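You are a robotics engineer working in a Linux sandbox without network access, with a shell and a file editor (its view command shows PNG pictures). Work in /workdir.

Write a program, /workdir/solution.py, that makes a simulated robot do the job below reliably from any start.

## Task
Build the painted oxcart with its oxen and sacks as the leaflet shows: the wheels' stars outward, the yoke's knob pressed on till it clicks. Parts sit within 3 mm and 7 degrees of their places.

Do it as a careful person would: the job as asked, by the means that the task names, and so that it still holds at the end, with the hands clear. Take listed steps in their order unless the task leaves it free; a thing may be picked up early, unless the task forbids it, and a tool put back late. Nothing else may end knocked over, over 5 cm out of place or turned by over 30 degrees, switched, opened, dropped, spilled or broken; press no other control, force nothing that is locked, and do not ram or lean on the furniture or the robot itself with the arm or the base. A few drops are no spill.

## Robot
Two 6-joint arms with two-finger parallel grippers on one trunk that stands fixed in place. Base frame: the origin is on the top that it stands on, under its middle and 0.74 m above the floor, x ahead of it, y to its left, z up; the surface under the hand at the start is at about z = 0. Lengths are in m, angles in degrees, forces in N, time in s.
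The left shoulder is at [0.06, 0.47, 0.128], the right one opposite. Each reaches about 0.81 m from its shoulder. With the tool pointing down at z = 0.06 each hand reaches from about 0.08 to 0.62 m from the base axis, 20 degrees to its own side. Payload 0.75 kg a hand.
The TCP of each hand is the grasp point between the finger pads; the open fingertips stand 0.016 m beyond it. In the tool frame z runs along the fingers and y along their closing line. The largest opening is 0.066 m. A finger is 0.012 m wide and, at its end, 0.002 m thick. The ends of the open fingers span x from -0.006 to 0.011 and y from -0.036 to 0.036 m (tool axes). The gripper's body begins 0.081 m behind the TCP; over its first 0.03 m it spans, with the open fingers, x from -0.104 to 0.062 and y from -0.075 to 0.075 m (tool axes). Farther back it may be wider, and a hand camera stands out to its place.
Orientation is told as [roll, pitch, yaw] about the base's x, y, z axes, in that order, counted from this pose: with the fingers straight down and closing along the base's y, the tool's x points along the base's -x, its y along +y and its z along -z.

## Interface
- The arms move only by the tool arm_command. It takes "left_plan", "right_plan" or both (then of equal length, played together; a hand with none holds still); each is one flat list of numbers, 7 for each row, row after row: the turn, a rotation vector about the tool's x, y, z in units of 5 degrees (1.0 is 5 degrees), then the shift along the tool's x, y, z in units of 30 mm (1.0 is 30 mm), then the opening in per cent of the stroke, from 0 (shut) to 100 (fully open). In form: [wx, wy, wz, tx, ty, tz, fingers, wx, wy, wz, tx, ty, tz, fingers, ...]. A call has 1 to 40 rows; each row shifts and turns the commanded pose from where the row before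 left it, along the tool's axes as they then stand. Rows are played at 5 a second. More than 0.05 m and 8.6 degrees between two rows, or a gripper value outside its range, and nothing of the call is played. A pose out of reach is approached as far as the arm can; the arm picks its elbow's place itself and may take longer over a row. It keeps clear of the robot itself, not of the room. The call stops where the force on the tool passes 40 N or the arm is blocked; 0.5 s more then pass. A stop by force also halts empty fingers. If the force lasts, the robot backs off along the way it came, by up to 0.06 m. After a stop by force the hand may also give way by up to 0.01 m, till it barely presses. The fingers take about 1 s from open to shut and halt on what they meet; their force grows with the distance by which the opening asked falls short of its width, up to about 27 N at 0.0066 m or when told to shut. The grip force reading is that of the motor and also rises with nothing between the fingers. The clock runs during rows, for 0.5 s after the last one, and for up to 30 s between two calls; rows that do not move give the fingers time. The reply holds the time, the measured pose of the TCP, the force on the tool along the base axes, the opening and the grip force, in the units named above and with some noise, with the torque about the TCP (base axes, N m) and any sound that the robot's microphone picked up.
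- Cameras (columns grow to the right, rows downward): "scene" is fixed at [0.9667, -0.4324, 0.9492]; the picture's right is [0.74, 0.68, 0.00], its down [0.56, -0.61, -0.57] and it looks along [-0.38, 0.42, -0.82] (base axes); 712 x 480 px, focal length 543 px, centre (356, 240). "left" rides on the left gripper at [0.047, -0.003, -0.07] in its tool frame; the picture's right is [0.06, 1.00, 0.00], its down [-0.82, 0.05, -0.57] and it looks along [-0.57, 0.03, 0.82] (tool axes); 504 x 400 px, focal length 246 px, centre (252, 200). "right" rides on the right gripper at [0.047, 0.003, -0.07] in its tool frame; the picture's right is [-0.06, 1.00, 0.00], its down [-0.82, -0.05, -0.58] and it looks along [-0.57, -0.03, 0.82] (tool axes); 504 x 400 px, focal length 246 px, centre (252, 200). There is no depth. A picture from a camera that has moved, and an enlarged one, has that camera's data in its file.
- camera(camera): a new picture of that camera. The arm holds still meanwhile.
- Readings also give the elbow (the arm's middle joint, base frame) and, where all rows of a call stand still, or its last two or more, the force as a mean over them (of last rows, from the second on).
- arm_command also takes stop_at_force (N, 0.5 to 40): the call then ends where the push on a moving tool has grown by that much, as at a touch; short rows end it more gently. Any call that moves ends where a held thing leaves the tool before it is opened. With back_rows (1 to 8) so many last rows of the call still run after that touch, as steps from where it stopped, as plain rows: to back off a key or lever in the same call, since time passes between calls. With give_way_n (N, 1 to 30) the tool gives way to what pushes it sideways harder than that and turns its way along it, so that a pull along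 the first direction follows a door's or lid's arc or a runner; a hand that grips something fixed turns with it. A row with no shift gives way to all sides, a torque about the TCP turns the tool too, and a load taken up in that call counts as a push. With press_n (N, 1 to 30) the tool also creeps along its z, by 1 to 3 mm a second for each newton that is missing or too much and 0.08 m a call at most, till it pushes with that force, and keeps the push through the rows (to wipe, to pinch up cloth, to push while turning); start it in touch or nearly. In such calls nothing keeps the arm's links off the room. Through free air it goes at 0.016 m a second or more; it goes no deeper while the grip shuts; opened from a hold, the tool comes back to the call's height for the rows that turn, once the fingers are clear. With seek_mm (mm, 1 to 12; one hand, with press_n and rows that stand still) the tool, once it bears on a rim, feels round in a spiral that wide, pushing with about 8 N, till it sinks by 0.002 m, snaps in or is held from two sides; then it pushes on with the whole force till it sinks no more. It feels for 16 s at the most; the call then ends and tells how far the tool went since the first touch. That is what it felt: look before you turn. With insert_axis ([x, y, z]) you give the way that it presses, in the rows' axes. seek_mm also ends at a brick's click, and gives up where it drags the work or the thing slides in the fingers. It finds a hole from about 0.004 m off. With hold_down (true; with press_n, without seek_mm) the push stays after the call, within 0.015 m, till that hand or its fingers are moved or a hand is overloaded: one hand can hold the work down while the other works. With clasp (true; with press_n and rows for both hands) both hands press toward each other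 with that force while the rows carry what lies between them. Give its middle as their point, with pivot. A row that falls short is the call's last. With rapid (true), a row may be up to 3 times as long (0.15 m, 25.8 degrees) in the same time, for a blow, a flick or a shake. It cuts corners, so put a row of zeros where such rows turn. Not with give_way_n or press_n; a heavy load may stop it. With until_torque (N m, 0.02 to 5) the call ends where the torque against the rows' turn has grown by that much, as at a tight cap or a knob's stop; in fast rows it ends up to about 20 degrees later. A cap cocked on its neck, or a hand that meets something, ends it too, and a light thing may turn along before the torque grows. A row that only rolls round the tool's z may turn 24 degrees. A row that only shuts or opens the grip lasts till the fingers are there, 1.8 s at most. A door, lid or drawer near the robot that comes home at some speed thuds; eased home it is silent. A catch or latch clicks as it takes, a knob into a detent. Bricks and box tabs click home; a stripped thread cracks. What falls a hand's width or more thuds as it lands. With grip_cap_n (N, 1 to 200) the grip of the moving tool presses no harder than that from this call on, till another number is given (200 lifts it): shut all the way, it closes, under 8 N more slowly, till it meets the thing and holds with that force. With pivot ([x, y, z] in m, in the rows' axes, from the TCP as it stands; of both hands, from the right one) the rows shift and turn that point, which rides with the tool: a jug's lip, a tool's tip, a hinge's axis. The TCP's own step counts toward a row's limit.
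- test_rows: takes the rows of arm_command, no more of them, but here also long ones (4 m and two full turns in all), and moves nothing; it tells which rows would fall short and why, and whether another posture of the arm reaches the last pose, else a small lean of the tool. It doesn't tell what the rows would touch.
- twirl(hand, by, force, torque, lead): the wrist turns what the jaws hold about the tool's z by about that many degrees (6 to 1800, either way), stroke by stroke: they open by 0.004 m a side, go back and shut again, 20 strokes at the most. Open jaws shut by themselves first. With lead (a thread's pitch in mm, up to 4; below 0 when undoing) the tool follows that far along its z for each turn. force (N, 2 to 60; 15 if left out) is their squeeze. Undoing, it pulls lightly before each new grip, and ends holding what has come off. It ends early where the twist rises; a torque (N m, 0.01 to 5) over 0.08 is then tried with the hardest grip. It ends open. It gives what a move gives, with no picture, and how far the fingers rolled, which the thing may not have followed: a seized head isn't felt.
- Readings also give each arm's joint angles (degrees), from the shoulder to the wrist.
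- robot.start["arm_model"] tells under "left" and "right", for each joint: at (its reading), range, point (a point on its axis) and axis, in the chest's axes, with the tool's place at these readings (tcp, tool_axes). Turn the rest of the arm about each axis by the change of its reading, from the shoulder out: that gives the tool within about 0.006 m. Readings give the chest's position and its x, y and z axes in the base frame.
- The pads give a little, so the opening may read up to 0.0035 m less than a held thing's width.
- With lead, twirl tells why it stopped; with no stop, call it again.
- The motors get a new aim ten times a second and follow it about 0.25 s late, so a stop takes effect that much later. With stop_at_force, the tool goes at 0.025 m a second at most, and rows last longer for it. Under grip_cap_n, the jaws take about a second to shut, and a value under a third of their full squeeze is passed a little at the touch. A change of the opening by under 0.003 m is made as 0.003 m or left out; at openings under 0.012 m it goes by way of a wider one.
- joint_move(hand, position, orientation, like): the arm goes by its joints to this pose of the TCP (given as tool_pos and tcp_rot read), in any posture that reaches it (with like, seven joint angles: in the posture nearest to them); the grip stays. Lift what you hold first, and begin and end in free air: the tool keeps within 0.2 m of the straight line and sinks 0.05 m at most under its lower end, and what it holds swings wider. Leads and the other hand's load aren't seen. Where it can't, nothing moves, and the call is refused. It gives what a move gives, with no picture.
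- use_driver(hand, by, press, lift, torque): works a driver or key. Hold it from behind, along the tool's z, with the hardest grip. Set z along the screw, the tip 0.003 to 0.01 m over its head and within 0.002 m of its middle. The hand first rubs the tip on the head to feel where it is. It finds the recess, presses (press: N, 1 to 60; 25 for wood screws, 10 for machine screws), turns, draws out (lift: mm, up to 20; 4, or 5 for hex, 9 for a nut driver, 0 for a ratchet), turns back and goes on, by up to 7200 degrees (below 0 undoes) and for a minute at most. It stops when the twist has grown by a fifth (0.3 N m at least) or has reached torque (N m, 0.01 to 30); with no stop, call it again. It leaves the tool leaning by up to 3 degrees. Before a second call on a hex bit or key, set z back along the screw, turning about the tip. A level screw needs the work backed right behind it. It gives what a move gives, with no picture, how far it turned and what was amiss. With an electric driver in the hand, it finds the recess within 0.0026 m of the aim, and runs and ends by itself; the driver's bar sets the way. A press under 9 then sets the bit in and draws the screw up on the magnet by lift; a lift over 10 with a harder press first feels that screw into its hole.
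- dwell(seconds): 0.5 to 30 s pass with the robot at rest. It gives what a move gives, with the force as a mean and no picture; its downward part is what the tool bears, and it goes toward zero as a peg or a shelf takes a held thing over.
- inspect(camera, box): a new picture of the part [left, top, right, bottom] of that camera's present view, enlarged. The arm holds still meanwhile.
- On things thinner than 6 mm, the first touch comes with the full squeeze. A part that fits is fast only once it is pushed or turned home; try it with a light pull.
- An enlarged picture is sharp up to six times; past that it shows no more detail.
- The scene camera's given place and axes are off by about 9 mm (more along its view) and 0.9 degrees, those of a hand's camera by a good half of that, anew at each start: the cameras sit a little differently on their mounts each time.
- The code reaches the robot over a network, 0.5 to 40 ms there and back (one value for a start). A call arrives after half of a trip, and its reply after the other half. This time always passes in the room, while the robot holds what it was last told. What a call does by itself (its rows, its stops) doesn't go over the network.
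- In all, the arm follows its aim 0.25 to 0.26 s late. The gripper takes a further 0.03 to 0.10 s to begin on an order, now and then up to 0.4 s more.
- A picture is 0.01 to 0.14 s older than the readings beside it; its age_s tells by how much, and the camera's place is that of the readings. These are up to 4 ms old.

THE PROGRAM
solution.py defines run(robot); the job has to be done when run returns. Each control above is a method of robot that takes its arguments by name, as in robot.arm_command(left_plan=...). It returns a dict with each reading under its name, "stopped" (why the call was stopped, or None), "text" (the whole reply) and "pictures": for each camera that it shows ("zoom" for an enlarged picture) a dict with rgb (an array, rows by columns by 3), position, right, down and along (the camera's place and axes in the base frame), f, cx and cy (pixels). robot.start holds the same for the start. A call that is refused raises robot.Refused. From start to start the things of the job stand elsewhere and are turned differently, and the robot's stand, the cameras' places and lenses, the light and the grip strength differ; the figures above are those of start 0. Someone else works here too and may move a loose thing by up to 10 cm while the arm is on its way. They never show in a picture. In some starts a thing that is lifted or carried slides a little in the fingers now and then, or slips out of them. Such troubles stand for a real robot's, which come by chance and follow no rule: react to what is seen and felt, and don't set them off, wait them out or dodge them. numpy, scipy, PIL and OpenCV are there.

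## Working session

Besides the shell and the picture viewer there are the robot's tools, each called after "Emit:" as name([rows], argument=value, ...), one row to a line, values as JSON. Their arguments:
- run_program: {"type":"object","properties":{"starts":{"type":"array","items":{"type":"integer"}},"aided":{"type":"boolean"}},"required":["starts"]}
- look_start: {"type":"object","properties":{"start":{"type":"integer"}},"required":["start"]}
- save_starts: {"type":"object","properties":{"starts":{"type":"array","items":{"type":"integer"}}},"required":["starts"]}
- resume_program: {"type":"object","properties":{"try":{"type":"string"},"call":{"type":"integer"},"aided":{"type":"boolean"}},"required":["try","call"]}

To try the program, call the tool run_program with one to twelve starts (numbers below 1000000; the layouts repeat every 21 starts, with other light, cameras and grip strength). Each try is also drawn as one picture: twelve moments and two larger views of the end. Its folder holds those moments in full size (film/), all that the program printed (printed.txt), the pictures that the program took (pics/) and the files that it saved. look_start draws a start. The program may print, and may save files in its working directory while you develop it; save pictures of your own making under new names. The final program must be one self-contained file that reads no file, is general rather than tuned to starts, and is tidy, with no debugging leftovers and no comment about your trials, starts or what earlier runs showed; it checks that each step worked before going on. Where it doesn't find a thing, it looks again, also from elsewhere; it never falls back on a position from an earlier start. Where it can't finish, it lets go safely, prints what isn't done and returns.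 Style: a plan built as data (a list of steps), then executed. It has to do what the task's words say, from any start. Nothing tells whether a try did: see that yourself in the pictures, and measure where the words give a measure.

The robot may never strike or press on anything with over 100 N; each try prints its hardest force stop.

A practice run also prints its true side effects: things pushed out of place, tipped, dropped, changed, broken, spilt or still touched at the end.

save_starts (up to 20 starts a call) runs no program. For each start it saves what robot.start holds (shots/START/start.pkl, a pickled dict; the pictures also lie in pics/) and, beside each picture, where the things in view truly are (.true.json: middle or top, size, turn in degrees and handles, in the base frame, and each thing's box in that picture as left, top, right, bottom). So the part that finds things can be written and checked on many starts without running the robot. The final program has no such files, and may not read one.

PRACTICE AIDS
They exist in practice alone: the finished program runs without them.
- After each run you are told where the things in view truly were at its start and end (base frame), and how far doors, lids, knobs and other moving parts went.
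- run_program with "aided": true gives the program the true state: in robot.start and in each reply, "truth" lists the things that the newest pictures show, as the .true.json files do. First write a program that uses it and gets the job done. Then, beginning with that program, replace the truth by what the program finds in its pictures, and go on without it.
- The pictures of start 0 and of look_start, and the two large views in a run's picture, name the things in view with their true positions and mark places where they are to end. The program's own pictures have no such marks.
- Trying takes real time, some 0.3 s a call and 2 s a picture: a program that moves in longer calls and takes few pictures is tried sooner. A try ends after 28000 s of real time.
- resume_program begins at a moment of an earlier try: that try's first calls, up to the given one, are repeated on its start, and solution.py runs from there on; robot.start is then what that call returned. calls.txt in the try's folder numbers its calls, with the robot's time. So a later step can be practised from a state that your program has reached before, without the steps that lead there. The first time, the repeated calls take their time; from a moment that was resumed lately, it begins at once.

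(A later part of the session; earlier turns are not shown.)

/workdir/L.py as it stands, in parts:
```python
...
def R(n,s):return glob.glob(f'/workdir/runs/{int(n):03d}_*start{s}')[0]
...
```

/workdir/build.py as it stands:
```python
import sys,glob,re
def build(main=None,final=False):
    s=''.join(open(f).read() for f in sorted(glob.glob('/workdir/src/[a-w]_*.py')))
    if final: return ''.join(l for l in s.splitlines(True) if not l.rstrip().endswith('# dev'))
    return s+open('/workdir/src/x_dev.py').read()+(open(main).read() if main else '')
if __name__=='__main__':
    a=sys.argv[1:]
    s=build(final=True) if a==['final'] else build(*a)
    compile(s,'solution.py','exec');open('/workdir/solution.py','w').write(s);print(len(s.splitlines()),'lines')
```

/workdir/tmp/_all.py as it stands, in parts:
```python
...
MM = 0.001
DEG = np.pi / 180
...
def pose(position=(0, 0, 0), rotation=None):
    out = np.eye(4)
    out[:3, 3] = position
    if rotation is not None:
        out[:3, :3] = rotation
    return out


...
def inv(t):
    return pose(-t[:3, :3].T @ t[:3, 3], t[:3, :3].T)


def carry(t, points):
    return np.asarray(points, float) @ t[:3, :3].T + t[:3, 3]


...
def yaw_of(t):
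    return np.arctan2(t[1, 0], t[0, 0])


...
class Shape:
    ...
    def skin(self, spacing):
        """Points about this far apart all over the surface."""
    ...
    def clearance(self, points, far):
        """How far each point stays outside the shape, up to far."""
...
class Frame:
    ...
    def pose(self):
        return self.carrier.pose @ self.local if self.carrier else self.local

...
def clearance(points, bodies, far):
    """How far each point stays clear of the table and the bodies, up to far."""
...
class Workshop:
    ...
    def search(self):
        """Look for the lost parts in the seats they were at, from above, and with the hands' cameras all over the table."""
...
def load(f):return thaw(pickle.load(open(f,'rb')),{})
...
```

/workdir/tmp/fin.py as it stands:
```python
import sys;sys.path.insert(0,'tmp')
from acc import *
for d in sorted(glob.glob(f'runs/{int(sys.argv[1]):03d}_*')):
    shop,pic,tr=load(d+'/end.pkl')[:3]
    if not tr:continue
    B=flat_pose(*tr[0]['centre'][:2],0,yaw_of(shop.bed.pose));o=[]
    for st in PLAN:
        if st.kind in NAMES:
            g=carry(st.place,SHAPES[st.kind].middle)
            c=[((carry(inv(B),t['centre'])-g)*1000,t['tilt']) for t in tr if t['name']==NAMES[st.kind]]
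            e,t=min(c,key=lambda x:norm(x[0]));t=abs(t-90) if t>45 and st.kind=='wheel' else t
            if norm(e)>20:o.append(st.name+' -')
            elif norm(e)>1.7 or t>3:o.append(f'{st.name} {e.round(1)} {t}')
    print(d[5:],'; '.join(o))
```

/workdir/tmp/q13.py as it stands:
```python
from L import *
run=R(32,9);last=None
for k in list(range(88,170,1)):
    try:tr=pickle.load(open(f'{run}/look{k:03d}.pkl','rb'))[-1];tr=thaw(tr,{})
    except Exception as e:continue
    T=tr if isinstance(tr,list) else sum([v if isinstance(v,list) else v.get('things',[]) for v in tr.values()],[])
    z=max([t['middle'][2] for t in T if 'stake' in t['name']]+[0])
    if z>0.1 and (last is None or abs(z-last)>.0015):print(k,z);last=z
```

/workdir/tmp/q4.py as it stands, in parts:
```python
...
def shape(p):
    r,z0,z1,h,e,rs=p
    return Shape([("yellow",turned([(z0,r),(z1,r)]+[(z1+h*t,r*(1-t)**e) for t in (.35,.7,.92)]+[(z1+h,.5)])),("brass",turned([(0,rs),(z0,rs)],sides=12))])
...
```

View /workdir/tmp/m1.png

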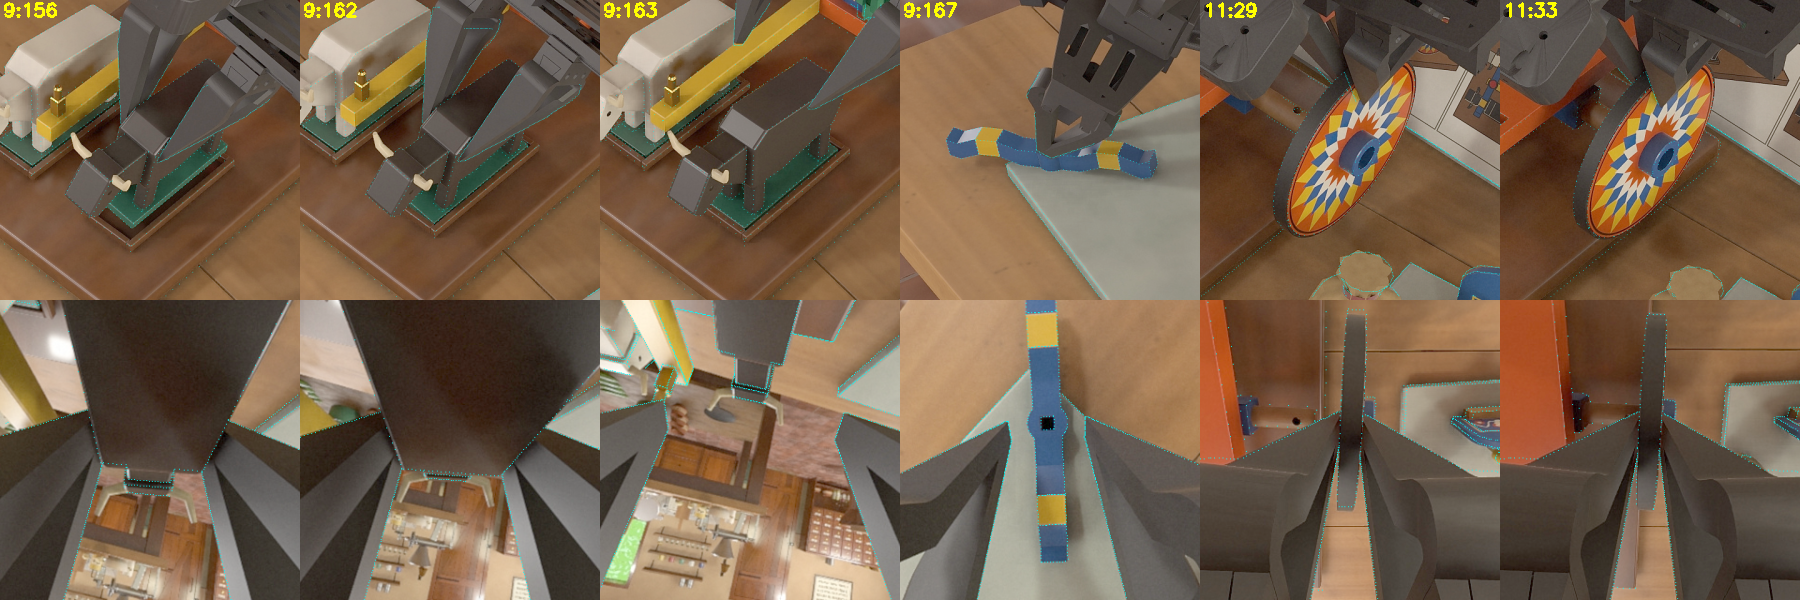

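```bash
cd /workdir && cat > tmp/q14.py <<'E'
from L import *
import re
for s in [1,2,8,9,11,13,14,15,16,17,19,20]:
    run=R(32,s);L=open(run+'/out.txt').read()
    c=re.search(r'\[(\d+) \d+\] STEP GET',L)[1];shop,b=load(f'{run}/at{c}.pkl');l=shop.leaflet;B=shop.bed
    gap=l.shape.clearance(carry(inv(l.pose)@B.pose,B.shape.skin(.005)),.1).min()
    e=load(run+'/end.pkl')[0]
    print(s,'leaf home',(l.home[:2,3]/MM).round(),round(yaw_of(l.home)/DEG),'now',(l.pose[:2,3]/MM).round(),round(yaw_of(l.pose)/DEG),'end',(e.leaflet.pose[:2,3]/MM).round(),'bed',(B.pose[:2,3]/MM).round(),round(yaw_of(B.pose)/DEG),'gap',round(gap/MM))
E
./py tmp/q14.py; ./G 32 9 100 220 '! push'; ./G 32 11 100 300 '! push'; sed -i "s/t\['middle'\]\[2\]/t.get('middle',t.get('pos',t.get('position',t.get('centre'))))[2]/" tmp/q13.py; head -c 400 shots/9/pics/000_scene.true.json 2>/dev/null | tr -d ' \n'; ./py -c "
from L import *
shop,arm,P,marks,parts,tr=load(R(32,9)+'/look001.pkl');a=P[1].rgb
shop,arm,P,marks,parts,tr=load(R(32,9)+'/look005.pkl');b=P[1].rgb
im=cv2.imread('shots/18/pics/000_scene.png')[:,:,::-1] if os.path.exists('shots/18/pics/000_scene.png') else np.asarray(pickle.load(open('shots/18/start.pkl','rb'))['pictures']['scene']['rgb'])
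cv2.imwrite('tmp/m1.png',(255*(im[:,:,::-1]/255.)**.7).astype(np.uint8))"
```

```text
1 leaf home [262. 114.] 2 now [244.  20.] -1 end [230. 109.] bed [417. -18.] 3 gap 10
2 leaf home [281. -43.] 2 now [256. -49.] -3 end [256. -49.] bed [434.  10.] 2 gap 10
8 leaf home [262. 144.] -1 now [240.  13.] -5 end [240.  13.] bed [420.  69.] 178 gap 11
9 leaf home [356.  87.] 1 now [329.  29.] 2 end [306.  88.] bed [503. -32.] 7 gap 8
11 leaf home [341. 197.] -1 now [311. 100.] -6 end [312. 194.] bed [480.  84.] -4 gap 9
13 leaf home [301. 136.] -6 now [269.  60.] -6 end [269.  60.] bed [459.  19.] 174 gap 30
14 leaf home [267.  66.] -3 now [241.  32.] 2 end [239.  73.] bed [426. -37.] -168 gap 11
15 leaf home [281. -27.] 3 now [256. -34.] -2 end [256. -34.] bed [433.  22.] 5 gap 8
16 leaf home [299. 104.] 8 now [268. -18.] 3 end [249.  96.] bed [436.  32.] 3 gap 11
17 leaf home [300. -47.] 2 now [275. -53.] -3 end [275. -53.] bed [452.   3.] -7 gap 10
19 leaf home [308.  92.] 11 now [283.  40.] 4 end [277.  79.] bed [461.  42.] -2 gap 10
20 leaf home [318.  -2.] -4 now [291.   3.] 0 end [291.   3.] bed [467.   9.] 9 gap 8
[147 172] ! push leaflet left [-40. 212. 38.] [ 1.47 -59.98 0. ] 33.05 [-0.37 -0.31 -0.87] [ 0.67 0.56 -0.48]
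[173 196] ! push leaflet left [-14. 90. 28.] [-25. 0.44 -0. ] 30.29 [-0.08 0.03 -1. ] [0.34 0.94 0. ]
[194 214] ! push bed left [-69. 72. 57.] [-39.98 1.33 -0. ] 13.56 [-0.11 -0.65 -0.75] [ 0.13 0.74 -0.66]
[117 149] ! push leaflet left [-40. 212. 38.] [ -2.1 -89.98 0. ] 37.6 [-0.33 -0.57 -0.75] [ 0.38 0.65 -0.66]
[150 176] ! push leaflet left [-65. 212. 80.5] [ -8.7 -89.58 -0. ] 30.99 [-0.46 -0.17 -0.87] [-0.34 0.94 0. ]
[179 200] ! push leaflet right [ -90. -212. 123.] [ 3.18 32.85 0. ] 33.33 [-0.24 0.42 -0.87] [-0.44 0.76 0.48]
[193 218] ! push leaflet right [ -90. -212. 123.] [ 4.08 39.79 0. ] 34.25 [-0.24 0.42 -0.87] [-0.44 0.76 0.48]
[216 233] ! push leaflet right [ -90. -212. 123.] [ 2.51 24.87 0. ] 35.48 [-0.24 0.42 -0.87] [-0.44 0.76 0.48]
[235 247] ! push bed left [ -6. -30. 78.] [-59.98 -1.38 0. ] 17.07 [ 0.08 -0.48 -0.87] [-0.15 0.86 -0.48]
[269 285] ! push bed left [-15. 88. 10.] [ -1.29 -32.97 -0.01] 12.74 [ 0.02 0.09 -1. ] [ 0.98 -0.17 0. ]
{"time_s":0.0,"things":[{"name":"oxcartbed","centre":[0.532,-0.032,0.056],"size":[0.18,0.31,0.111],"yaw":88.0,"tilt":0,"foot_top_z":[0.0,0.111],"box":[278,164,447,295]},{"name":"oxcartwheel","centre":[0.437,-0.399,0.061],"size":[0.102,0.102,0.017],"yaw":-95.0,"tilt":90,"foot_top_z":[0.01,0.112],"box":[283,97,322,135]},{"name":"linchpin","centre":
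```

View /workdir/tmp/m1.png

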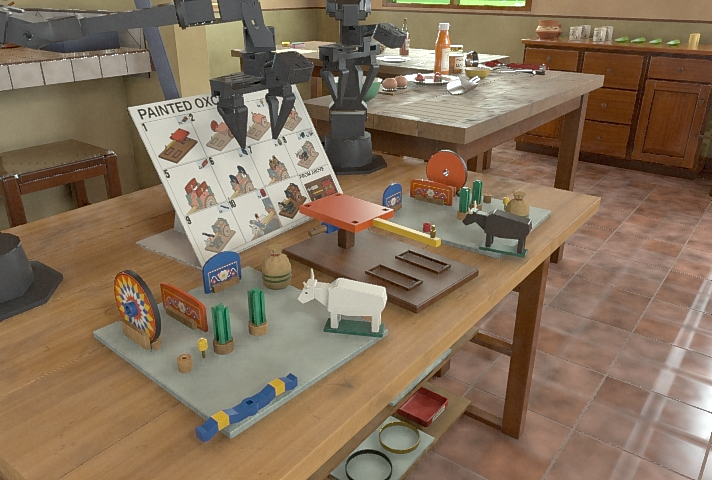

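```bash
cd /workdir
cat > T <<'E'
#!/bin/sh
W=${W:-330} ./S "$@" | grep -vE "PUT [a-z ]* [LR] [0-3]\.[0-9]*: (-?[0-9.]+ ){1,2}=> [0-5]d( -?[01]\.[0-9]){3}$" | grep -v "GET .*:$"
E
chmod +x T; ./py tmp/q13.py; ./T 32 1 2 14 16 17 19 20; ./py tmp/fin.py 32 2>&1 | cut -c1-250
```

```text
88 0.112
163 0.125
== 032_start1 <pleaflet> <pbed> <pbed>
287 L32 PUT right wheel R 0.22: 32.2 33.7 34.3 1.0 => 0d 0.3 -0.4 1.9
561 L58 PUT front left stake L 0.52: 6.3 11.2 12.3 0.1 => 0d 0.3 0.1 -0.6
1202 L121 PUT front sack R 0.86: 0.1 0.3 0.2 => 0d -0.4 0.5 -0.2
1354 L137 PUT white ox STOP white ox R 5.63: 1.3 => 0d 0.2 0.2 1.2
1481 L152 PUT black ox L 1.37: 5.6 5.9 2.9 3.7 7.3 4.0 7.7 6.6 6.0 6.1 6.2 6.1 <1660 L166 TROUBLE the black ox doesn't go in>
1666 L166 PUT black ox L 3.02: 29.4 <1688 L169 HEARD stopped in row 3 (left hand): the force on the tool passed its limit > <1688 L169 TROUBLE the left arm was stopped: stopped in row 3 (left hand): the force o>
1694 L169 PUT black ox STOP black ox L 5.43: -0.9 => 1d 0.1 1.5 -0.0
1738 L176 PUT black ox L 1.32: 2.9 0.1 => 0d -0.3 -0.2 1.6 <pbed>
1834 L185 PUT yoke STOP yoke R 9.71: 0.5 => 1d -0.1 0.2 0.3
1951 L199 PUT knob L 1.12: 2.5 => 4d -0.1 1.0 2.4
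1994 L204 PRESS knob right 1.27 534.55: <2022 L206 HEARD None ['heard: snap']> <2022 L206 ! pressed 13 True [1.26 1.75 -2.18] [-7.9 -8.9 33.9]> <pleaflet> <pleaflet> <2078 L208 end 3885.44>
== 032_start14 <pleaflet> <pleaflet> <pbed>
853 L91 PUT right side L 2.81: 46.9 51.2 2.2 => 1d 0.6 -0.1 0.8
1040 L109 PUT rear gate HAND L 20.93:
1063 L112 PUT rear gate HAND R 11.59:
1300 L138 PUT white ox R 0.84: 6.6 4.8 1.0 => 1d 0.1 -0.1 1.1 <pbed>
1409 L148 PUT black ox STOP black ox L 3.96: 1.2 => 1d -0.6 1.9 0.8
1463 L155 PUT black ox R 0.55: 5.9 6.5 6.2 6.1 6.3 6.6 6.0 6.1 0.3 => 0d -0.6 -0.6 -0.0
1714 L178 PUT knob STOP knob L 6.02: -0.4 => 0d 1.1 1.5 -2.3
1810 L190 PRESS knob left 0.77 541.97: <1836 L192 HEARD None ['heard: snap']> <1836 L192 ! pressed 12 True [0.17 1.11 -2.6 ] [-6.3 9. 10.1]> <pleaflet> <1870 L193 end 3550.89>
== 032_start16 <pleaflet> <pleaflet> <pleaflet> <pleaflet> <pleaflet> <pbed> <pbed> <pbed>
851 L88 PUT left side L 0.46: 0.8 => 1d 0.7 -1.2 2.9
921 L97 PUT right side R 0.77: 1.2 => 1d -2.9 2.1 -0.6
1167 L123 PUT front sack L 0.74: 0.9 0.6 0.8 => 0d 0.6 -0.6 0.3
1310 L139 PUT white ox STOP white ox R 7.59: 0.6 => 0d 1.4 -0.1 1.6
1356 L146 PUT white ox STOP white ox R 7.26: 2.1 => 1d 1.0 1.1 2.4
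1406 L153 PUT white ox R 2.14: 2.2 => 11d -0.2 0.7 4.7
1464 L161 PUT white ox R 4.46: 1.0 => 1d -0.1 -0.1 0.6
1523 L168 PUT black ox STOP black ox L 5.25: <1524 L168 HEARD stopped in row 10 (left hand): the held thing left the tool; the comm> <1524 L168 TROUBLE the left arm was stopped: stopped in row 10 (left hand): the held t> <1524 L168 ! lost black ox>
1567 L172 PUT black ox L 0.87: 5.2 5.2 5.4 5.4 2.6 => 11d 1.1 -2.0 3.6
1671 L184 PUT black ox L 2.35: 1.2 => 1d -1.1 0.7 0.1 <pbed>
1757 L192 PUT yoke HAND R 15.87:
1780 L195 PUT yoke HAND L 10.72:
1878 L206 PUT knob STOP knob L 7.53: 1.3 => 4d -1.4 1.3 -2.1
1932 L213 PUT knob STOP knob L 8.04: -20.2 <1958 L217 ! lost knob> <1958 L217 TROUBLE the knob isn't where it should be>
1996 L221 PUT knob STOP knob L 8.8: 1.0 => 1d 0.8 2.2 0.7
2097 L233 PRESS knob right 1.28 529.06: <2126 L235 HEARD None ['heard: snap']> <2126 L235 ! pressed 14 True [1.56 1.2 -1.36] [-2. -2.3 31. ]> <pleaflet> <pleaflet> <2188 L237 end 3882.67>
== 032_start17 <pleaflet> <pbed>
186 L23 PUT left wheel L 0.2: 32.5 33.0 0.2 => 0d 0.7 1.6 1.7
423 L48 PUT right linchpin R 0.38: 0.5 => 4d 0.5 0.8 2.1
1033 L115 PUT front sack R 0.91: 0.5 0.3 0.4 => 1d 0.6 2.3 0.4
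1307 L146 PUT yoke R 4.93: 1.9 => 1d 0.2 -0.2 -0.3
1415 L158 PRESS knob right 1.35 534.45: <1435 L160 HEARD None ['heard: snap']> <1435 L160 ! pressed 5 True [0.65 -0.49 -1. ] [0.2 -1. 16.1]> <1450 L160 end 2415.01>
== 032_start19 <pleaflet> <pleaflet> <pbed> <pbed>
253 L25 PUT left wheel L 0.42: 32.0 31.9 31.7 -0.1 => 0d -0.0 0.4 0.5
697 L72 PUT rear left stake L 0.23: 10.6 11.2 0.0 => 0d -0.2 0.4 -1.2
935 L96 PUT right side R 1.9: -1.4 => 2d -0.4 2.2 0.1
1209 L125 GET rear sack R 1.34: <1215 L126 ! lost sack> <1215 L126 TROUBLE the sack isn't where it should be>
1321 L137 PUT white ox STOP white ox R 8.84: -1.0 => 3d 2.5 -1.8 0.4
1372 L144 PUT white ox R 2.69: 5.2 6.3 6.2 1.5 1.4 => 1d 0.4 -0.4 1.7
1504 L155 PUT black ox STOP black ox L 5.21: 1.2 => 1d 0.1 1.1 1.3
1624 L169 PUT yoke R 8.05: 11.3 <1655 L172 TROUBLE the yoke can't be set in from this grip>
1662 L172 PUT yoke HAND R 13.67:
1803 L187 PRESS knob left 1.24 537.43: <1820 L189 HEARD None ['heard: snap']> <1820 L189 ! pressed 3 True [0.22 -0.33 -2.08] [-2. 1.2 9.7]> <pleaflet> <1860 L190 end 3188.51>
== 032_start2 <97 L14 ! lost sack> <pleaflet> <pbed> <pbed>
321 L35 PUT right wheel R 0.33: -0.4 => 0d 0.5 -0.5 2.2
469 L50 PUT right linchpin R 1.4: 2.2 => 3d 0.5 1.2 2.6
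916 L95 PUT right side R 0.7: 2.2 => 0d 0.4 1.0 2.5
984 L103 PUT front gate L 0.75: 2.5 => 1d 0.4 -2.7 1.4
1269 L134 PUT white ox R 1.54: 8.1 2.9 3.7 9.7 8.9 9.3 5.0 4.9 5.7 8.4 8.1 7.9 <1425 L148 TROUBLE the white ox doesn't go in>
1430 L148 PUT white ox STOP white ox R 4.87: 0.5 => 0d -0.3 3.0 0.7
1482 L155 PUT white ox R 1.0: 2.5 2.5 6.5 2.5 => 2d -0.5 -1.0 0.9
1653 L173 PUT yoke HAND R 13.1:
1743 L183 PUT knob STOP knob L 7.82: 0.1 => 1d 3.2 -1.0 -2.2
1842 L195 PRESS knob right 1.28 528.42: <1862 L197 HEARD None ['heard: snap']> <1862 L197 ! pressed 5 True [0.84 0.65 -1.41] [-13.9 -8.8 14.1]> <1877 L197 end 3516.58>
== 032_start20 <pleaflet> <pbed>
248 L31 PUT right wheel R 0.37: 34.2 34.2 33.3 31.3 31.8 33.3 31.6 34.2 -0.5 => 0d 1.0 0.3 1.7
484 L54 PUT right linchpin R 0.79: 0.3 => 3d -0.8 0.9 2.2
1156 L124 PUT front sack L 0.87: 0.4 0.6 0.4 => 1d -1.2 -1.8 0.3
1295 L140 PUT rear sack R 0.81: 0.0 => 1d -0.4 0.3 0.0 <pbed>
1387 L148 PUT white ox STOP white ox R 5.97: 1.1 => 1d -1.8 0.1 1.0
1434 L155 PUT white ox R 1.66: 1.9 1.6 1.6 => 1d -0.9 0.1 0.2 <pbed>
1555 L165 PUT black ox STOP black ox L 7.53: -0.5 => 3d 2.1 -0.0 0.1
1605 L172 PUT black ox L 4.13: 5.4 12.7 12.3 12.6 12.8 12.7 12.2 2.9 1.0 2.1 => 0d 1.4 1.5 2.3 <pbed>
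1777 L189 PUT yoke STOP yoke R 11.73: 0.3 => 1d 0.2 0.2 0.1
1823 L196 PUT yoke R 4.86: 11.6 -0.2 => 0d -0.2 -0.9 -0.8 <pbed>
1924 L205 PUT knob L 2.89: 7.2 1.6 => 1d -0.1 1.1 2.3
1980 L211 PRESS knob right 2.07 560.19: <2003 L213 HEARD None ['heard: snap']> <2003 L213 ! pressed 8 True [0.73 0.85 -1.43] [-3. -6.5 22.8]> <2018 L213 end 4201.36>
032_start1 left linchpin [1.  0.9 0.2] 4; right linchpin [0.  0.9 0.2] 4; rear left stake [ 0.5  1.7 -0.1] 0; rear right stake [ 0.5  1.7 -0.1] 0; rear gate [ 1.   1.7 -0.3] 0; front sack [1.  3.6 0.2] 0; rear sack [3.  4.2 0.2] 0
032_start11 left linchpin [ 0.9 -0.5  0.2] 5; right linchpin [0.8 0.2 0.2] 4; white ox -
032_start13 right wheel [ 0.3 -2.6  0. ] 0; left linchpin [-0.3 -1.1  0.2] 5; right linchpin [ 0.3 -0.5  0.2] 5; front left stake -; left side -; right side -; front gate -; rear gate -; front sack -; rear sack -; white ox -
032_start14 left wheel [0.7 4.  0. ] 0; right wheel [-1.9  2.2  0. ] 0; left linchpin [1.5 1.7 0.2] 4; right linchpin [-2.6  2.6  0.2] 4; rear left stake [ 1.2  3.6 -0.1] 0; rear right stake [-1.3  3.5 -0.1] 0; left side [1.2 2.6 0.7] 0; right side [
032_start15 left wheel [1.5 1.9 0. ] 0; left linchpin [1.9 0.6 0.2] 4; right linchpin [-1.   1.4  0.2] 4; rear left stake [ 0.7  2.  -0.1] 0; rear right stake [ 0.3  2.5 -0.1] 0; right side [0.7 1.8 0.7] 0; rear gate [ 0.9  2.8 -0.3] 0; front sack [1
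032_start16 left wheel [-1.   1.6  0. ] 0; left linchpin [-0.8  0.2  0.2] 4; right linchpin [0.8 0.1 0.2] 5; front sack [2.1 4.7 0.2] 0; rear sack [4.1 5.5 0.2] 0; white ox [-0.8  1.6  0.5] 0
032_start17 left wheel [0.2 1.4 1. ] 0; left linchpin [0.5 0.1 0.2] 5; right linchpin -; front sack [1.4 2.8 0.2] 0; rear sack [1.9 3.8 0.2] 0
032_start19 right wheel [ 0.7 -1.6  0. ] 0; left linchpin [-1.4 -1.2  0.2] 4; right linchpin [ 1.4 -1.2  0.2] 4; rear left stake [-0.7 -1.6 -0.1] 0; rear right stake [ 0.7 -2.6 -0.1] 0; left side [-1.7 -1.2  0.7] 0; front sack [ 0.  -2.   0.2] 0; rea
032_start2 left linchpin [0.3 0.1 0.2] 5; right linchpin [-0.4  1.   0.2] 4; right side [-1.7  0.3  0.7] 0; rear sack [3.7 0.3 0.2] 0
032_start20 right wheel [ 1.3 -1.4  0. ] 0; left linchpin [ 0.3 -1.6  0.2] 5; right linchpin [ 1.1 -1.   0.2] 5; rear right stake [ 0.7 -1.8 -0.1] 0; left side [ 0.5 -1.7  0.7] 0; front gate [ 0.8 -1.9 -0.3] 0; rear gate [ 1.5 -2.8 -0.3] 0; front sac
032_start8 left linchpin -; right linchpin [-0.4  0.4  0.2] 4; front left stake -; left side -; right side -; front gate -; rear gate -; front sack -; rear sack -; white ox -
032_start9 left linchpin [1.6 0.3 0.2] 5; right linchpin -; front left stake [ 2.5 -0.4 11.8] 2; front gate [ 2.  -0.7 -0.3] 0; front sack [ 1.1 -3.2  0.2] 0; rear sack [ 3.9 -4.9  0.2] 0
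```

```bash
cd /workdir && wc -l src/*.py && cat src/a_geom.py src/c_parts.py
```

```text
   173 src/a_geom.py
   171 src/b_shape.py
   182 src/c_parts.py
   180 src/d_see.py
   158 src/e_find.py
   167 src/f_arm.py
   178 src/g_plan.py
   318 src/h_shop.py
   268 src/i_move.py
   232 src/j_work.py
   193 src/k_run.py
    64 src/x_dev.py
  2284 total
"""Builds the painted oxcart: finds each part in the pictures, plans a grip, sets the part in and checks it."""
import itertools
import time  # dev
from collections import Counter, defaultdict, namedtuple
from functools import lru_cache

import cv2
import numpy as np
from scipy import ndimage
from scipy.spatial import ConvexHull
from scipy.spatial.transform import Rotation

MM = 0.001
DEG = np.pi / 180
EX, EY, EZ = np.eye(3)
BOTH = (-1, 1)
TWIST_UNITS = np.array([DEG] * 3 + [MM] * 3)
SIDE = {"left": 1, "right": -1}
OTHER = {"left": "right", "right": "left"}


# ---------------------------------------------------------------- rigid motions

def unit(v):
    v = np.asarray(v, float)
    return v / np.maximum(np.linalg.norm(v, axis=-1, keepdims=True), 1e-12)


def norm(v):
    return np.linalg.norm(v, axis=-1)


def rot(vector):
    """Rotation matrix of a rotation vector (radians)."""
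    return cv2.Rodrigues(np.asarray(vector, float))[0]


def rotvec(matrix):
    return Rotation.from_matrix(matrix).as_rotvec()


def pose(position=(0, 0, 0), rotation=None):
    out = np.eye(4)
    out[:3, 3] = position
    if rotation is not None:
        out[:3, :3] = rotation
    return out


def flat_pose(x, y, z, yaw=0.0):
    return pose((x, y, z), rot(EZ * yaw))


def inv(t):
    return pose(-t[:3, :3].T @ t[:3, 3], t[:3, :3].T)


def carry(t, points):
    return np.asarray(points, float) @ t[:3, :3].T + t[:3, 3]


def shifted(t, by):
    return pose(t[:3, 3] + by, t[:3, :3])


def nudged(t, twist):
    """The pose turned about its own origin and shifted, both in base axes."""
    return pose(t[:3, 3] + twist[3:], rot(twist[:3]) @ t[:3, :3])


def twist_between(a, b):
    """The twist that nudges pose a to pose b."""
    return np.r_[rotvec(b[:3, :3] @ a[:3, :3].T), b[:3, 3] - a[:3, 3]]


def gap_between(a, b):
    twist = twist_between(a, b)
    return norm(twist[3:]), norm(twist[:3])


def yaw_of(t):
    return np.arctan2(t[1, 0], t[0, 0])


def wrap(angle):
    return (angle + np.pi) % (2 * np.pi) - np.pi


def line(a, b, step, turn):
    """Poses from a (left out) to b, no farther apart than step and turn."""
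    twist = twist_between(a, b)
    count = max(1, int(np.ceil(max(norm(twist[3:]) / step, norm(twist[:3]) / turn))))
    return [nudged(a, twist * (i + 1) / count) for i in range(count)]


def spread(*sizes):
    """Covariance of a pose from its spreads: three in degrees, three in mm."""
    return np.diag((TWIST_UNITS * sizes) ** 2)


def tool_rotation(closing, approach):
    z = unit(approach)
    y = unit(closing - z * (closing @ z))
    return np.stack([np.cross(y, z), y, z], 1)


# ---------------------------------------------------------------- arm kinematics

DOWN = np.diag([-1.0, 1.0, -1.0])
UPPER_ARM, UPPER_BEND, FOREARM, WRIST = 0.3059, 11.22 * DEG, 0.300, 0.1998
JOINT_LOW = np.array([-100, -60, -80, -150, 15, -160]) * DEG
JOINT_HIGH = np.array([100, 67, 70, 150, 118, 160]) * DEG
FLANGE = np.array([[0.0, 0, 1], [0, 1, 0], [-1, 0, 0]])


def arm_frames(shoulder, q):
    """Tool pose, with each joint's axis and a point on it, for the joint angles q."""
    axes, points = [], []
    r, p = np.eye(3), np.array(shoulder, float)
    upper = UPPER_ARM * np.array([np.sin(UPPER_BEND), 0, np.cos(UPPER_BEND)])
    links = (0 * EX, upper, 0 * EX, FOREARM * EX, 0 * EX, WRIST * EX)
    for axis, angle, link in zip((EZ, EY, EY, EX, EY, EX), q, links):
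        axes.append(r @ axis)
        points.append(p)
        r = r @ rot(axis * angle)
        p = p + r @ link
    return pose(p, r @ FLANGE), np.array(axes), np.array(points)


def jacobian(shoulder, q):
    tool, axes, points = arm_frames(shoulder, q)
    return np.vstack([axes.T, np.cross(axes, tool[:3, 3] - points).T])


def gravity_torques(q):
    tool, axes, points = arm_frames((0, 0, 0), q)
    links = ((0.8, 0.3 * points[1] + 0.7 * points[2], 1), (0.75, 0.38 * points[2] + 0.62 * points[4], 2),
             (0.75, 0.6 * points[4] + 0.4 * tool[:3, 3], 5))
    return sum(mass * (np.cross(centre - points, -9.8 * EZ) * axes).sum(1) * (np.arange(6) <= last)
               for mass, centre, last in links)


def joints_for(shoulder, tools):
    """Joint angles (elbow up, wrist bent down) and shoulder-wrist span for tool poses."""
    tools = np.asarray(tools)
    w = tools[..., :3, 3] - WRIST * tools[..., :3, 2] - shoulder
    span = norm(w)
    d = np.clip(span, 0.05, UPPER_ARM + FOREARM - 1e-6)
    q1 = np.arctan2(w[..., 1], w[..., 0])
    lift = np.arccos((UPPER_ARM ** 2 + d ** 2 - FOREARM ** 2) / (2 * UPPER_ARM * d))
    inner = np.arccos((UPPER_ARM ** 2 + FOREARM ** 2 - d ** 2) / (2 * UPPER_ARM * FOREARM))
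    q2 = np.arctan2(np.hypot(w[..., 0], w[..., 1]), w[..., 2]) - lift - UPPER_BEND
    q3 = np.pi / 2 - inner + UPPER_BEND
    s1, c1, s, c = np.sin(q1), np.cos(q1), np.sin(q2 + q3), np.cos(q2 + q3)
    fore = np.stack([np.stack([c1 * c, s1 * c, -s], -1), np.stack([-s1, c1, 0 * s], -1),
                     np.stack([c1 * s, s1 * s, c], -1)], -2)
    m = fore @ tools[..., :3, :3] @ FLANGE.T
    q4 = np.arctan2(m[..., 1, 0], -m[..., 2, 0])
    q5 = np.arccos(np.clip(m[..., 0, 0], -1, 1))
    q6 = np.arctan2(m[..., 0, 1], m[..., 0, 2])
    return np.stack([q1, q2, q3, q4, q5, q6], -1), span


def read_joints(reply, hand):
    """The reply's joint angles in the sense that arm_frames uses."""
    a = np.array(reply[hand + "_joint angles"])[[0, 1, 3, 4, 5, 6]] * DEG
    s = -SIDE[hand]
    return a * [s, 1, 1, s, 1, s] - [0, 0, np.pi / 2, 0, 0, 0]


def read_tool(reply, hand):
    turn = Rotation.from_euler("xyz", reply[hand + "_tcp_rot"], degrees=True).as_matrix()
    return pose(reply[hand + "_tool_pos"], turn @ DOWN)


# ---------------------------------------------------------------- the kit and the gripper (mm)

FELT_TOP, PLATE_TOP, DECK_TOP = 10, 16, 92
AXLE_X, AXLE_Z, POLE_PIN_X = -75, 68, 115


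def bed_pieces():
    pieces = [
        ("plate", bevelled(box(-153.9, 153.9, -87.9, 87.9, 0, 15.7), 1)), ("plain", post(AXLE_X, 0, 12, 15, 60)),
        ("red", box(-143.8, -6.2, -51, 51, 78.2, DECK_TOP)), ("yellow", box(-6.2, 126.9, -6, 6, 78.3, 89.9)),
        ("blue", box(-83.9, -66.1, -54.4, 54.4, 60.1, 78.2)), ("brass", post(POLE_PIN_X, 0, 3, 89.9, 101.5)),
        ("brass", turned([(101, 2.4), (109.4, 2.4), (111, 1.5)], (POLE_PIN_X, 0, 0), sides=12)),
        ("wood", turned([(-88.8, 6), (88.8, 6)], (AXLE_X, 0, AXLE_Z), axis=1))]
    for s in BOTH:
        pieces += [("hole", post(AXLE_X + a * 58, s * 40, 5.1, DECK_TOP, DECK_TOP + 0.02)) for a in BOTH]
        pieces += [("hole", turned([(5, 2.2), (6.01, 2.2)], (AXLE_X, s * 80, AXLE_Z), sides=12))]
        pieces += [("plate", box(x0, x1, s * y0, s * y1, 15, 21.5)) for x0, x1, y0, y1 in (
            (23.5, 116.5, 20.6, 24.3), (23.5, 116.5, 55.7, 59.4), (23.5, 27.5, 20.6, 59.4), (112.5, 116.5, 20.6, 59.4))]
    return pieces


def tray_pieces(inward):
    pieces = [("felt", box(-69.0, 239.5, -104.6, 174.4, 0, FELT_TOP)), ("wood", box(-34.8, 34.8, -9.8, 9.8, 10, 22)),
              ("wood", box(-49.8, -30.2, 75.2, 124.8, 10, 22)), ("wood", box(-29.3, 29.3, -80.5, -59.5, 10, 31.0)),
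              ("plain", box(-42, 42, -74, -66, 10, 18)), ("wood", turned([(10, 8.9), (28, 8.9)], (105, -70, 0)))]
    pieces += [("wood", turned([(10, 13.4), (24.5, 13.4)], (105, y, 0))) for y in (-10, 50)]
    return [(paint, points * [1, inward, 1]) for paint, points in pieces]


def racked_parts(inward):
    """The parts that a tray holds in its racks, with their places on it."""
    return [("side", flat_pose(0, 0, 0.01)), ("gate", flat_pose(-0.04, 0.1 * inward, 0.01, np.pi / 2)),
            ("wheel", pose((0, -0.0695 * inward, 0.061), tool_rotation(EZ, -inward * EY))),
            ("stake", flat_pose(0.105, -0.01 * inward, 0.024)), ("stake", flat_pose(0.105, 0.05 * inward, 0.024))]


def ox_pieces(hide):
    trunk = [(18.6, 65.0), (6.7, 73.5), (-56.35, 65.0), (-59.65, 48.55), (-52.35, 33.2), (-7, 28.9), (18.6, 34.15)]
    pieces = [(hide, sawn(trunk, 13.5)), (hide, sawn([(39.2, 66.3), (18.6, 65.0), (18.6, 36), (39.2, 49.55)], 8.5)),
              (hide, sawn([(39.2, 68.55), (39.2, 48), (56.3, 40), (62.85, 46), (50.95, 68.55)], 9.9)),
              ("green", box(-57.7, 24.95, -14.3, 14.3, 0, 5.85))]
    for s in BOTH:
        pieces += [(hide, box(x - 4.7, x + 4.7, s * 4.6, s * 12.2, 5.85, 34)) for x in (10.75, -47.1)]
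        pieces += [("horn", np.vstack([box(44, 50, s * 9, s * 10, 62, 68), box(45, 49, s * 18, s * 20, 67, 71),
                                       box(47, 49, s * 22, s * 23, 80, 81)]))]
    return pieces


def yoke_pieces():
    cuts = [(0, 0), (20.45, 0.15), (32.95, 5), (47.2, 5), (60.05, -0.15), (67, 2.1)]
    pieces = [("yellow" if i == 2 else "blue", sawn([(s * x, z + h) for x, z in cuts[i:i + 2] for h in (0, 11.85)], 6.5))
              for i in range(5) for s in BOTH]
    return pieces + [("blue", turned([(0, 9.45), (11.85, 9.45)])), ("hole", post(0, 0, 3.0, -0.02, 12.2))]


def panel_pieces(paint, half, inner, crest):
    """A painted border round a patterned field, under a curved crest."""
    outer = crest[0][0]
    return [("pattern", box(-inner, inner, -half, half, 5, 35.3)), (paint, box(-inner, inner, -half, half, 0, 5)),
            (paint, sawn(mirrored([(outer, 35.3), *crest]), half)),
            *((paint, box(s * inner, s * outer, -half, half, 0, 35.3)) for s in BOTH)]


def finger_pieces(side):
    def slab(rows):
        return np.array([(x, side * y, z) for x, z, back in rows for y in (0.108 * (16 - z) - 0.1, back)])

    blade = [(-0.6, 16, 0.6), (9.4, 16, 0.6), (-18.7, -31.6, 21.7), (18.9, -31.6, 21.7),
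             (-25.7, -50, 26.2), (22.6, -50, 26.2)]
    knuckle = [(16.7, -33.4, 22.2), (24.9, -40.4, 23.9), (27.4, -44.8, 24.9), (27.4, -49.8, 26.2),
               (22.9, -55.7, 26), (15, -55, 26)]
    return [("finger", slab(blade)), ("finger", slab(knuckle)), ("robot", box(-19, 19, side * 7, side * 25, -72, -50))]


PIECES = {
    "bed": bed_pieces(), "right tray": tray_pieces(1), "left tray": tray_pieces(-1),
    "leaflet": [("page", sawn([(0, 7), (-150, 266), (-153, 265), (-3, 6)], 210.5)),
                ("plain", sawn([(-250, 0), (-153, 260), (-4, 0)], 209))],
    "wheel": [("black", turned([(-3.95, 50.9), (3.95, 50.9)], sides=64)),
              ("red", turned([(-3.97, 50), (-3.95, 50)], sides=64)),
              ("star", turned([(3.95, 50), (3.97, 50)], sides=64)),
              ("blue", turned([(3.95, 10.35), (12.8, 10.35)])), ("hole", turned([(-4, 6.25), (12.82, 6.25)]))],
    "linchpin": [("yellow", turned([(15, 6.17), (25.9, 6.17), (27.1, 4.7), (28.4, 2.9), (29.5, 0.5)])),
                 ("brass", turned([(0, 1.97), (15, 1.97)], sides=12))],
    "stake": [("green", post(0, 0, 4.05, 0, 51.75)), ("green", post(0, 0, 4.95, -11.45, 0))] + [
        ("green", np.vstack([box(2.8, 8.0, 2.8, 8.0, 0, 44.55), box(4.95, 8.0, 4.95, 8.0, 0, 49.75)]) * [a, b, 1])
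        for a in BOTH for b in BOTH],
    "side": panel_pieces("red", 2.4, 45.4, [(52.85, 40.05), (49, 42.6), (27, 45.7), (0, 46.65)]),
    "gate": panel_pieces("blue", 2.4, 28.3, [(35.1, 44.0), (30, 51), (17, 57.95), (0, 60.55)]),
    "sack": [("tan", turned([(0, 17.9), (6, 23), (20, 23.85), (32, 23.85), (44, 20.65), (54, 8.65)])),
             ("tan", turned([(54, 6), (67.65, 12.5)], sides=12)),
             ("crimson", turned([(54.7, 8.75), (58.6, 8.75)], sides=12)),
             ("green", turned([(15.95, 23.85), (19.6, 23.85)])), ("green", turned([(23.7, 23.85), (27.4, 23.85)]))],
    "white ox": ox_pieces("white"), "black ox": ox_pieces("black"), "yoke": yoke_pieces(),
    "knob": [("crimson", turned([(0, 7.7), (9.45, 7.7)])),
             ("crimson", turned([(9.45, 7.4), (15.0, 7.4), (16.5, 0.25)])),
             ("hole", turned([(-0.02, 3), (0, 3)], sides=12))],
    "finger 1": finger_pieces(1), "finger -1": finger_pieces(-1),
    "palm": [("robot", box(-24, 24, -75, 75, -100, -70)), ("robot", box(-32, 32, -30, 30, -210, -95)),
             ("robot", box(-104, -30, -25, 25, -145, -88))],
    "lens": [("robot", sawn([(39, -72), (51, -60), (63, -72), (51, -85), (20, -83), (20, -74)], 11))],
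    "work space": [("plain", box(-165, 165, -135, 135, 0, 200))],
    "link": [("robot", box(-35, 335, -30, 30, -30, 30))]}
PIECES.update({f"full {hand} tray": tray_pieces(-side) + [
    (paint, carry(place, points * MM) / MM) for kind, place in racked_parts(-side) for paint, points in PIECES[kind]]
    for hand, side in SIDE.items()})
SHAPES = {name: Shape(pieces) for name, pieces in PIECES.items()}

# A hold is a point to pinch, the line that the jaws close along, the width there, a cost, and the
# angles by which the tapering fingers may lean on the part.
Hold = namedtuple("Hold", "point closing width cost leans", defaults=((0, -5, 5),))
# A kind has a telling paint, a symmetry about its z (0: round), the sides it may rest on, and holds.
Kind = namedtuple("Kind", "paint fold rests holds", defaults=((),))
UPRIGHT = (0, 0, -1)
OXEN = ("white ox", "black ox")
OX_RESTS = (UPRIGHT, (0, 1, -0.1), (0, -1, -0.1))
OX_HOLDS = (Hold((7, 0, 58), EY, 27, 0.5), Hold((-15, 0, 56), EY, 27, 0), Hold((-36, 0, 54), EY, 27, 1),
            Hold((-15, 7, 50), EZ, 41, 1), Hold((-15, -7, 50), EZ, 41, 1))
KINDS = {
    "bed": Kind("red", 1, (UPRIGHT,)), "leaflet": Kind("page", 1, (UPRIGHT,)),
    **{name: Kind("felt", 1, (UPRIGHT,)) for name in SHAPES if name.endswith("tray")},
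    "wheel": Kind("black", 0, (UPRIGHT, (0.22, 0, 0.98), (1, 0, 0)),
                  (Hold((34, 0, 0), EZ, 8, 0), Hold((0, 0, 10), EX, 21, 4, (0,)))),
    "linchpin": Kind("yellow", 0, (UPRIGHT, (1, 0, -0.12)),
                     (Hold((0, 0, 21.5), EX, 12, 0, (0,)), Hold((0, 2, 21.5), EX, 12, 2, (0,)))),
    "stake": Kind("green", 4, (UPRIGHT, (1, 0, 0)),
                  (Hold((0, 0, 25), EX, 16, 0), Hold((0, 0, 39), EX, 16, 0.3), Hold((0, 0, 6), EX, 16, 2, (0,)))),
    "side": Kind("red", 2, (UPRIGHT, (0, 1, 0)),
                 (Hold((0, 0, 33), EY, 4.6, 0), Hold((28, 0, 33), EY, 4.6, 2), Hold((0, 2.2, 23.4), EZ, 47, 2, (0,)))),
    "gate": Kind("blue", 2, (UPRIGHT, (0, 1, 0)),
                 (Hold((0, 0, 42), EY, 4.6, 0), Hold((0, 0, 52), EY, 4.6, 0.7), Hold((20, 0, 46), EY, 4.6, 2),
                  Hold((24, 0, 12), EY, 4.6, 2, (0,)), Hold((0, 2.2, 30.2), EZ, 60, 2, (0,)))),
    "sack": Kind("tan", 0, (UPRIGHT, (1, 0, 0)), (Hold((0, 0, 59), EX, 22, 0, (0,)), Hold((0, 0, 28), EX, 47, 0, (0,)))),
    "white ox": Kind("white", 1, OX_RESTS, OX_HOLDS), "black ox": Kind("black", 1, OX_RESTS, OX_HOLDS),
    "yoke": Kind("blue", 2, (UPRIGHT, (0, 1, 0), (0, 0, 1)),
                 (*(Hold((0, 0, 7.5), rot(EZ * turn * DEG) @ EY, 19, abs(turn) / 40) for turn in (0, -20, 20)),
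                  Hold((22, 0, 8), EY, 13, 2), Hold((40, 0, 11), EY, 13, 3), Hold((40, 0, 11), EZ, 12, 3))),
    "knob": Kind("crimson", 0, (UPRIGHT, (1, 0, 0), (0, 0, 1)),
                 (Hold((0, 0, 8.5), EX, 15.3, 0, (0,)), Hold((0, 2.5, 8.5), EX, 15.3, 2.5, (0,))))}


def nearest_twin(kind, place, like):
    """Of the poses that look the same as place, the one that is turned most like the other."""
    m, fold = place[:3, :3].T @ like[:3, :3], KINDS[kind].fold
    turn = np.arctan2(m[1, 0] - m[0, 1], m[0, 0] + m[1, 1])
    return place @ flat_pose(0, 0, 0, turn - wrap(turn * fold) / fold if fold else turn)


def mismatch(kind, a, b):
    """Distance and angle between two poses of a kind of thing."""
    middle = pose(SHAPES[kind].middle)
    return gap_between(nearest_twin(kind, a, b) @ middle, b @ middle)


# ---------------------------------------------------------------- the plan

# Each step sets a kind of part at a place on the bed. The part goes in along way; it meets its seat
# depth mm before it is home, and comes straight from lead mm before that.
Step = namedtuple("Step", "name kind place way depth lead")


def standing(name, kind, x, y, z, yaw, depth, lead):
    return Step(name, kind, flat_pose(x * MM, y * MM, z * MM, yaw * DEG), -EZ, depth * MM, lead * MM)


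PLAN = [
    *(Step(f"{side} wheel", "wheel", pose(np.array([AXLE_X, s * 59.2, AXLE_Z]) * MM, tool_rotation(EZ, s * EY)),
           -s * EY, 33.6 * MM, 14 * MM) for side, s in SIDE.items()),
    *(standing(f"{side} linchpin", "linchpin", AXLE_X, s * 80, 59, 0, 15, 16) for side, s in SIDE.items()),
    *(standing(f"{end} {side} stake", "stake", AXLE_X + e * 58, s * 40, DECK_TOP, 0, 12, 16)
      for end, e in (("front", 1), ("rear", -1)) for side, s in SIDE.items()),
    *(standing(f"{side} side", "side", AXLE_X, s * 40, DECK_TOP, 0, 53, 16) for side, s in SIDE.items()),
    standing("front gate", "gate", AXLE_X + 58, 0, DECK_TOP, 90, 53, 16),
    standing("rear gate", "gate", AXLE_X - 58, 0, DECK_TOP, 90, 53, 16),
    standing("front sack", "sack", AXLE_X + 27, 0, DECK_TOP, 0, 0, 75),
    standing("rear sack", "sack", AXLE_X - 27, 0, DECK_TOP, 0, 0, 75),
    standing("white ox", "white ox", 86.6, -40, PLATE_TOP, 0, 6, 25),
    standing("black ox", "black ox", 86.6, 40, PLATE_TOP, 0, 6, 25),
    standing("yoke", "yoke", POLE_PIN_X, 0, 90, 90, 21, 16),
    standing("knob", "knob", POLE_PIN_X, 0, 102, 0, 9, 16)]
```

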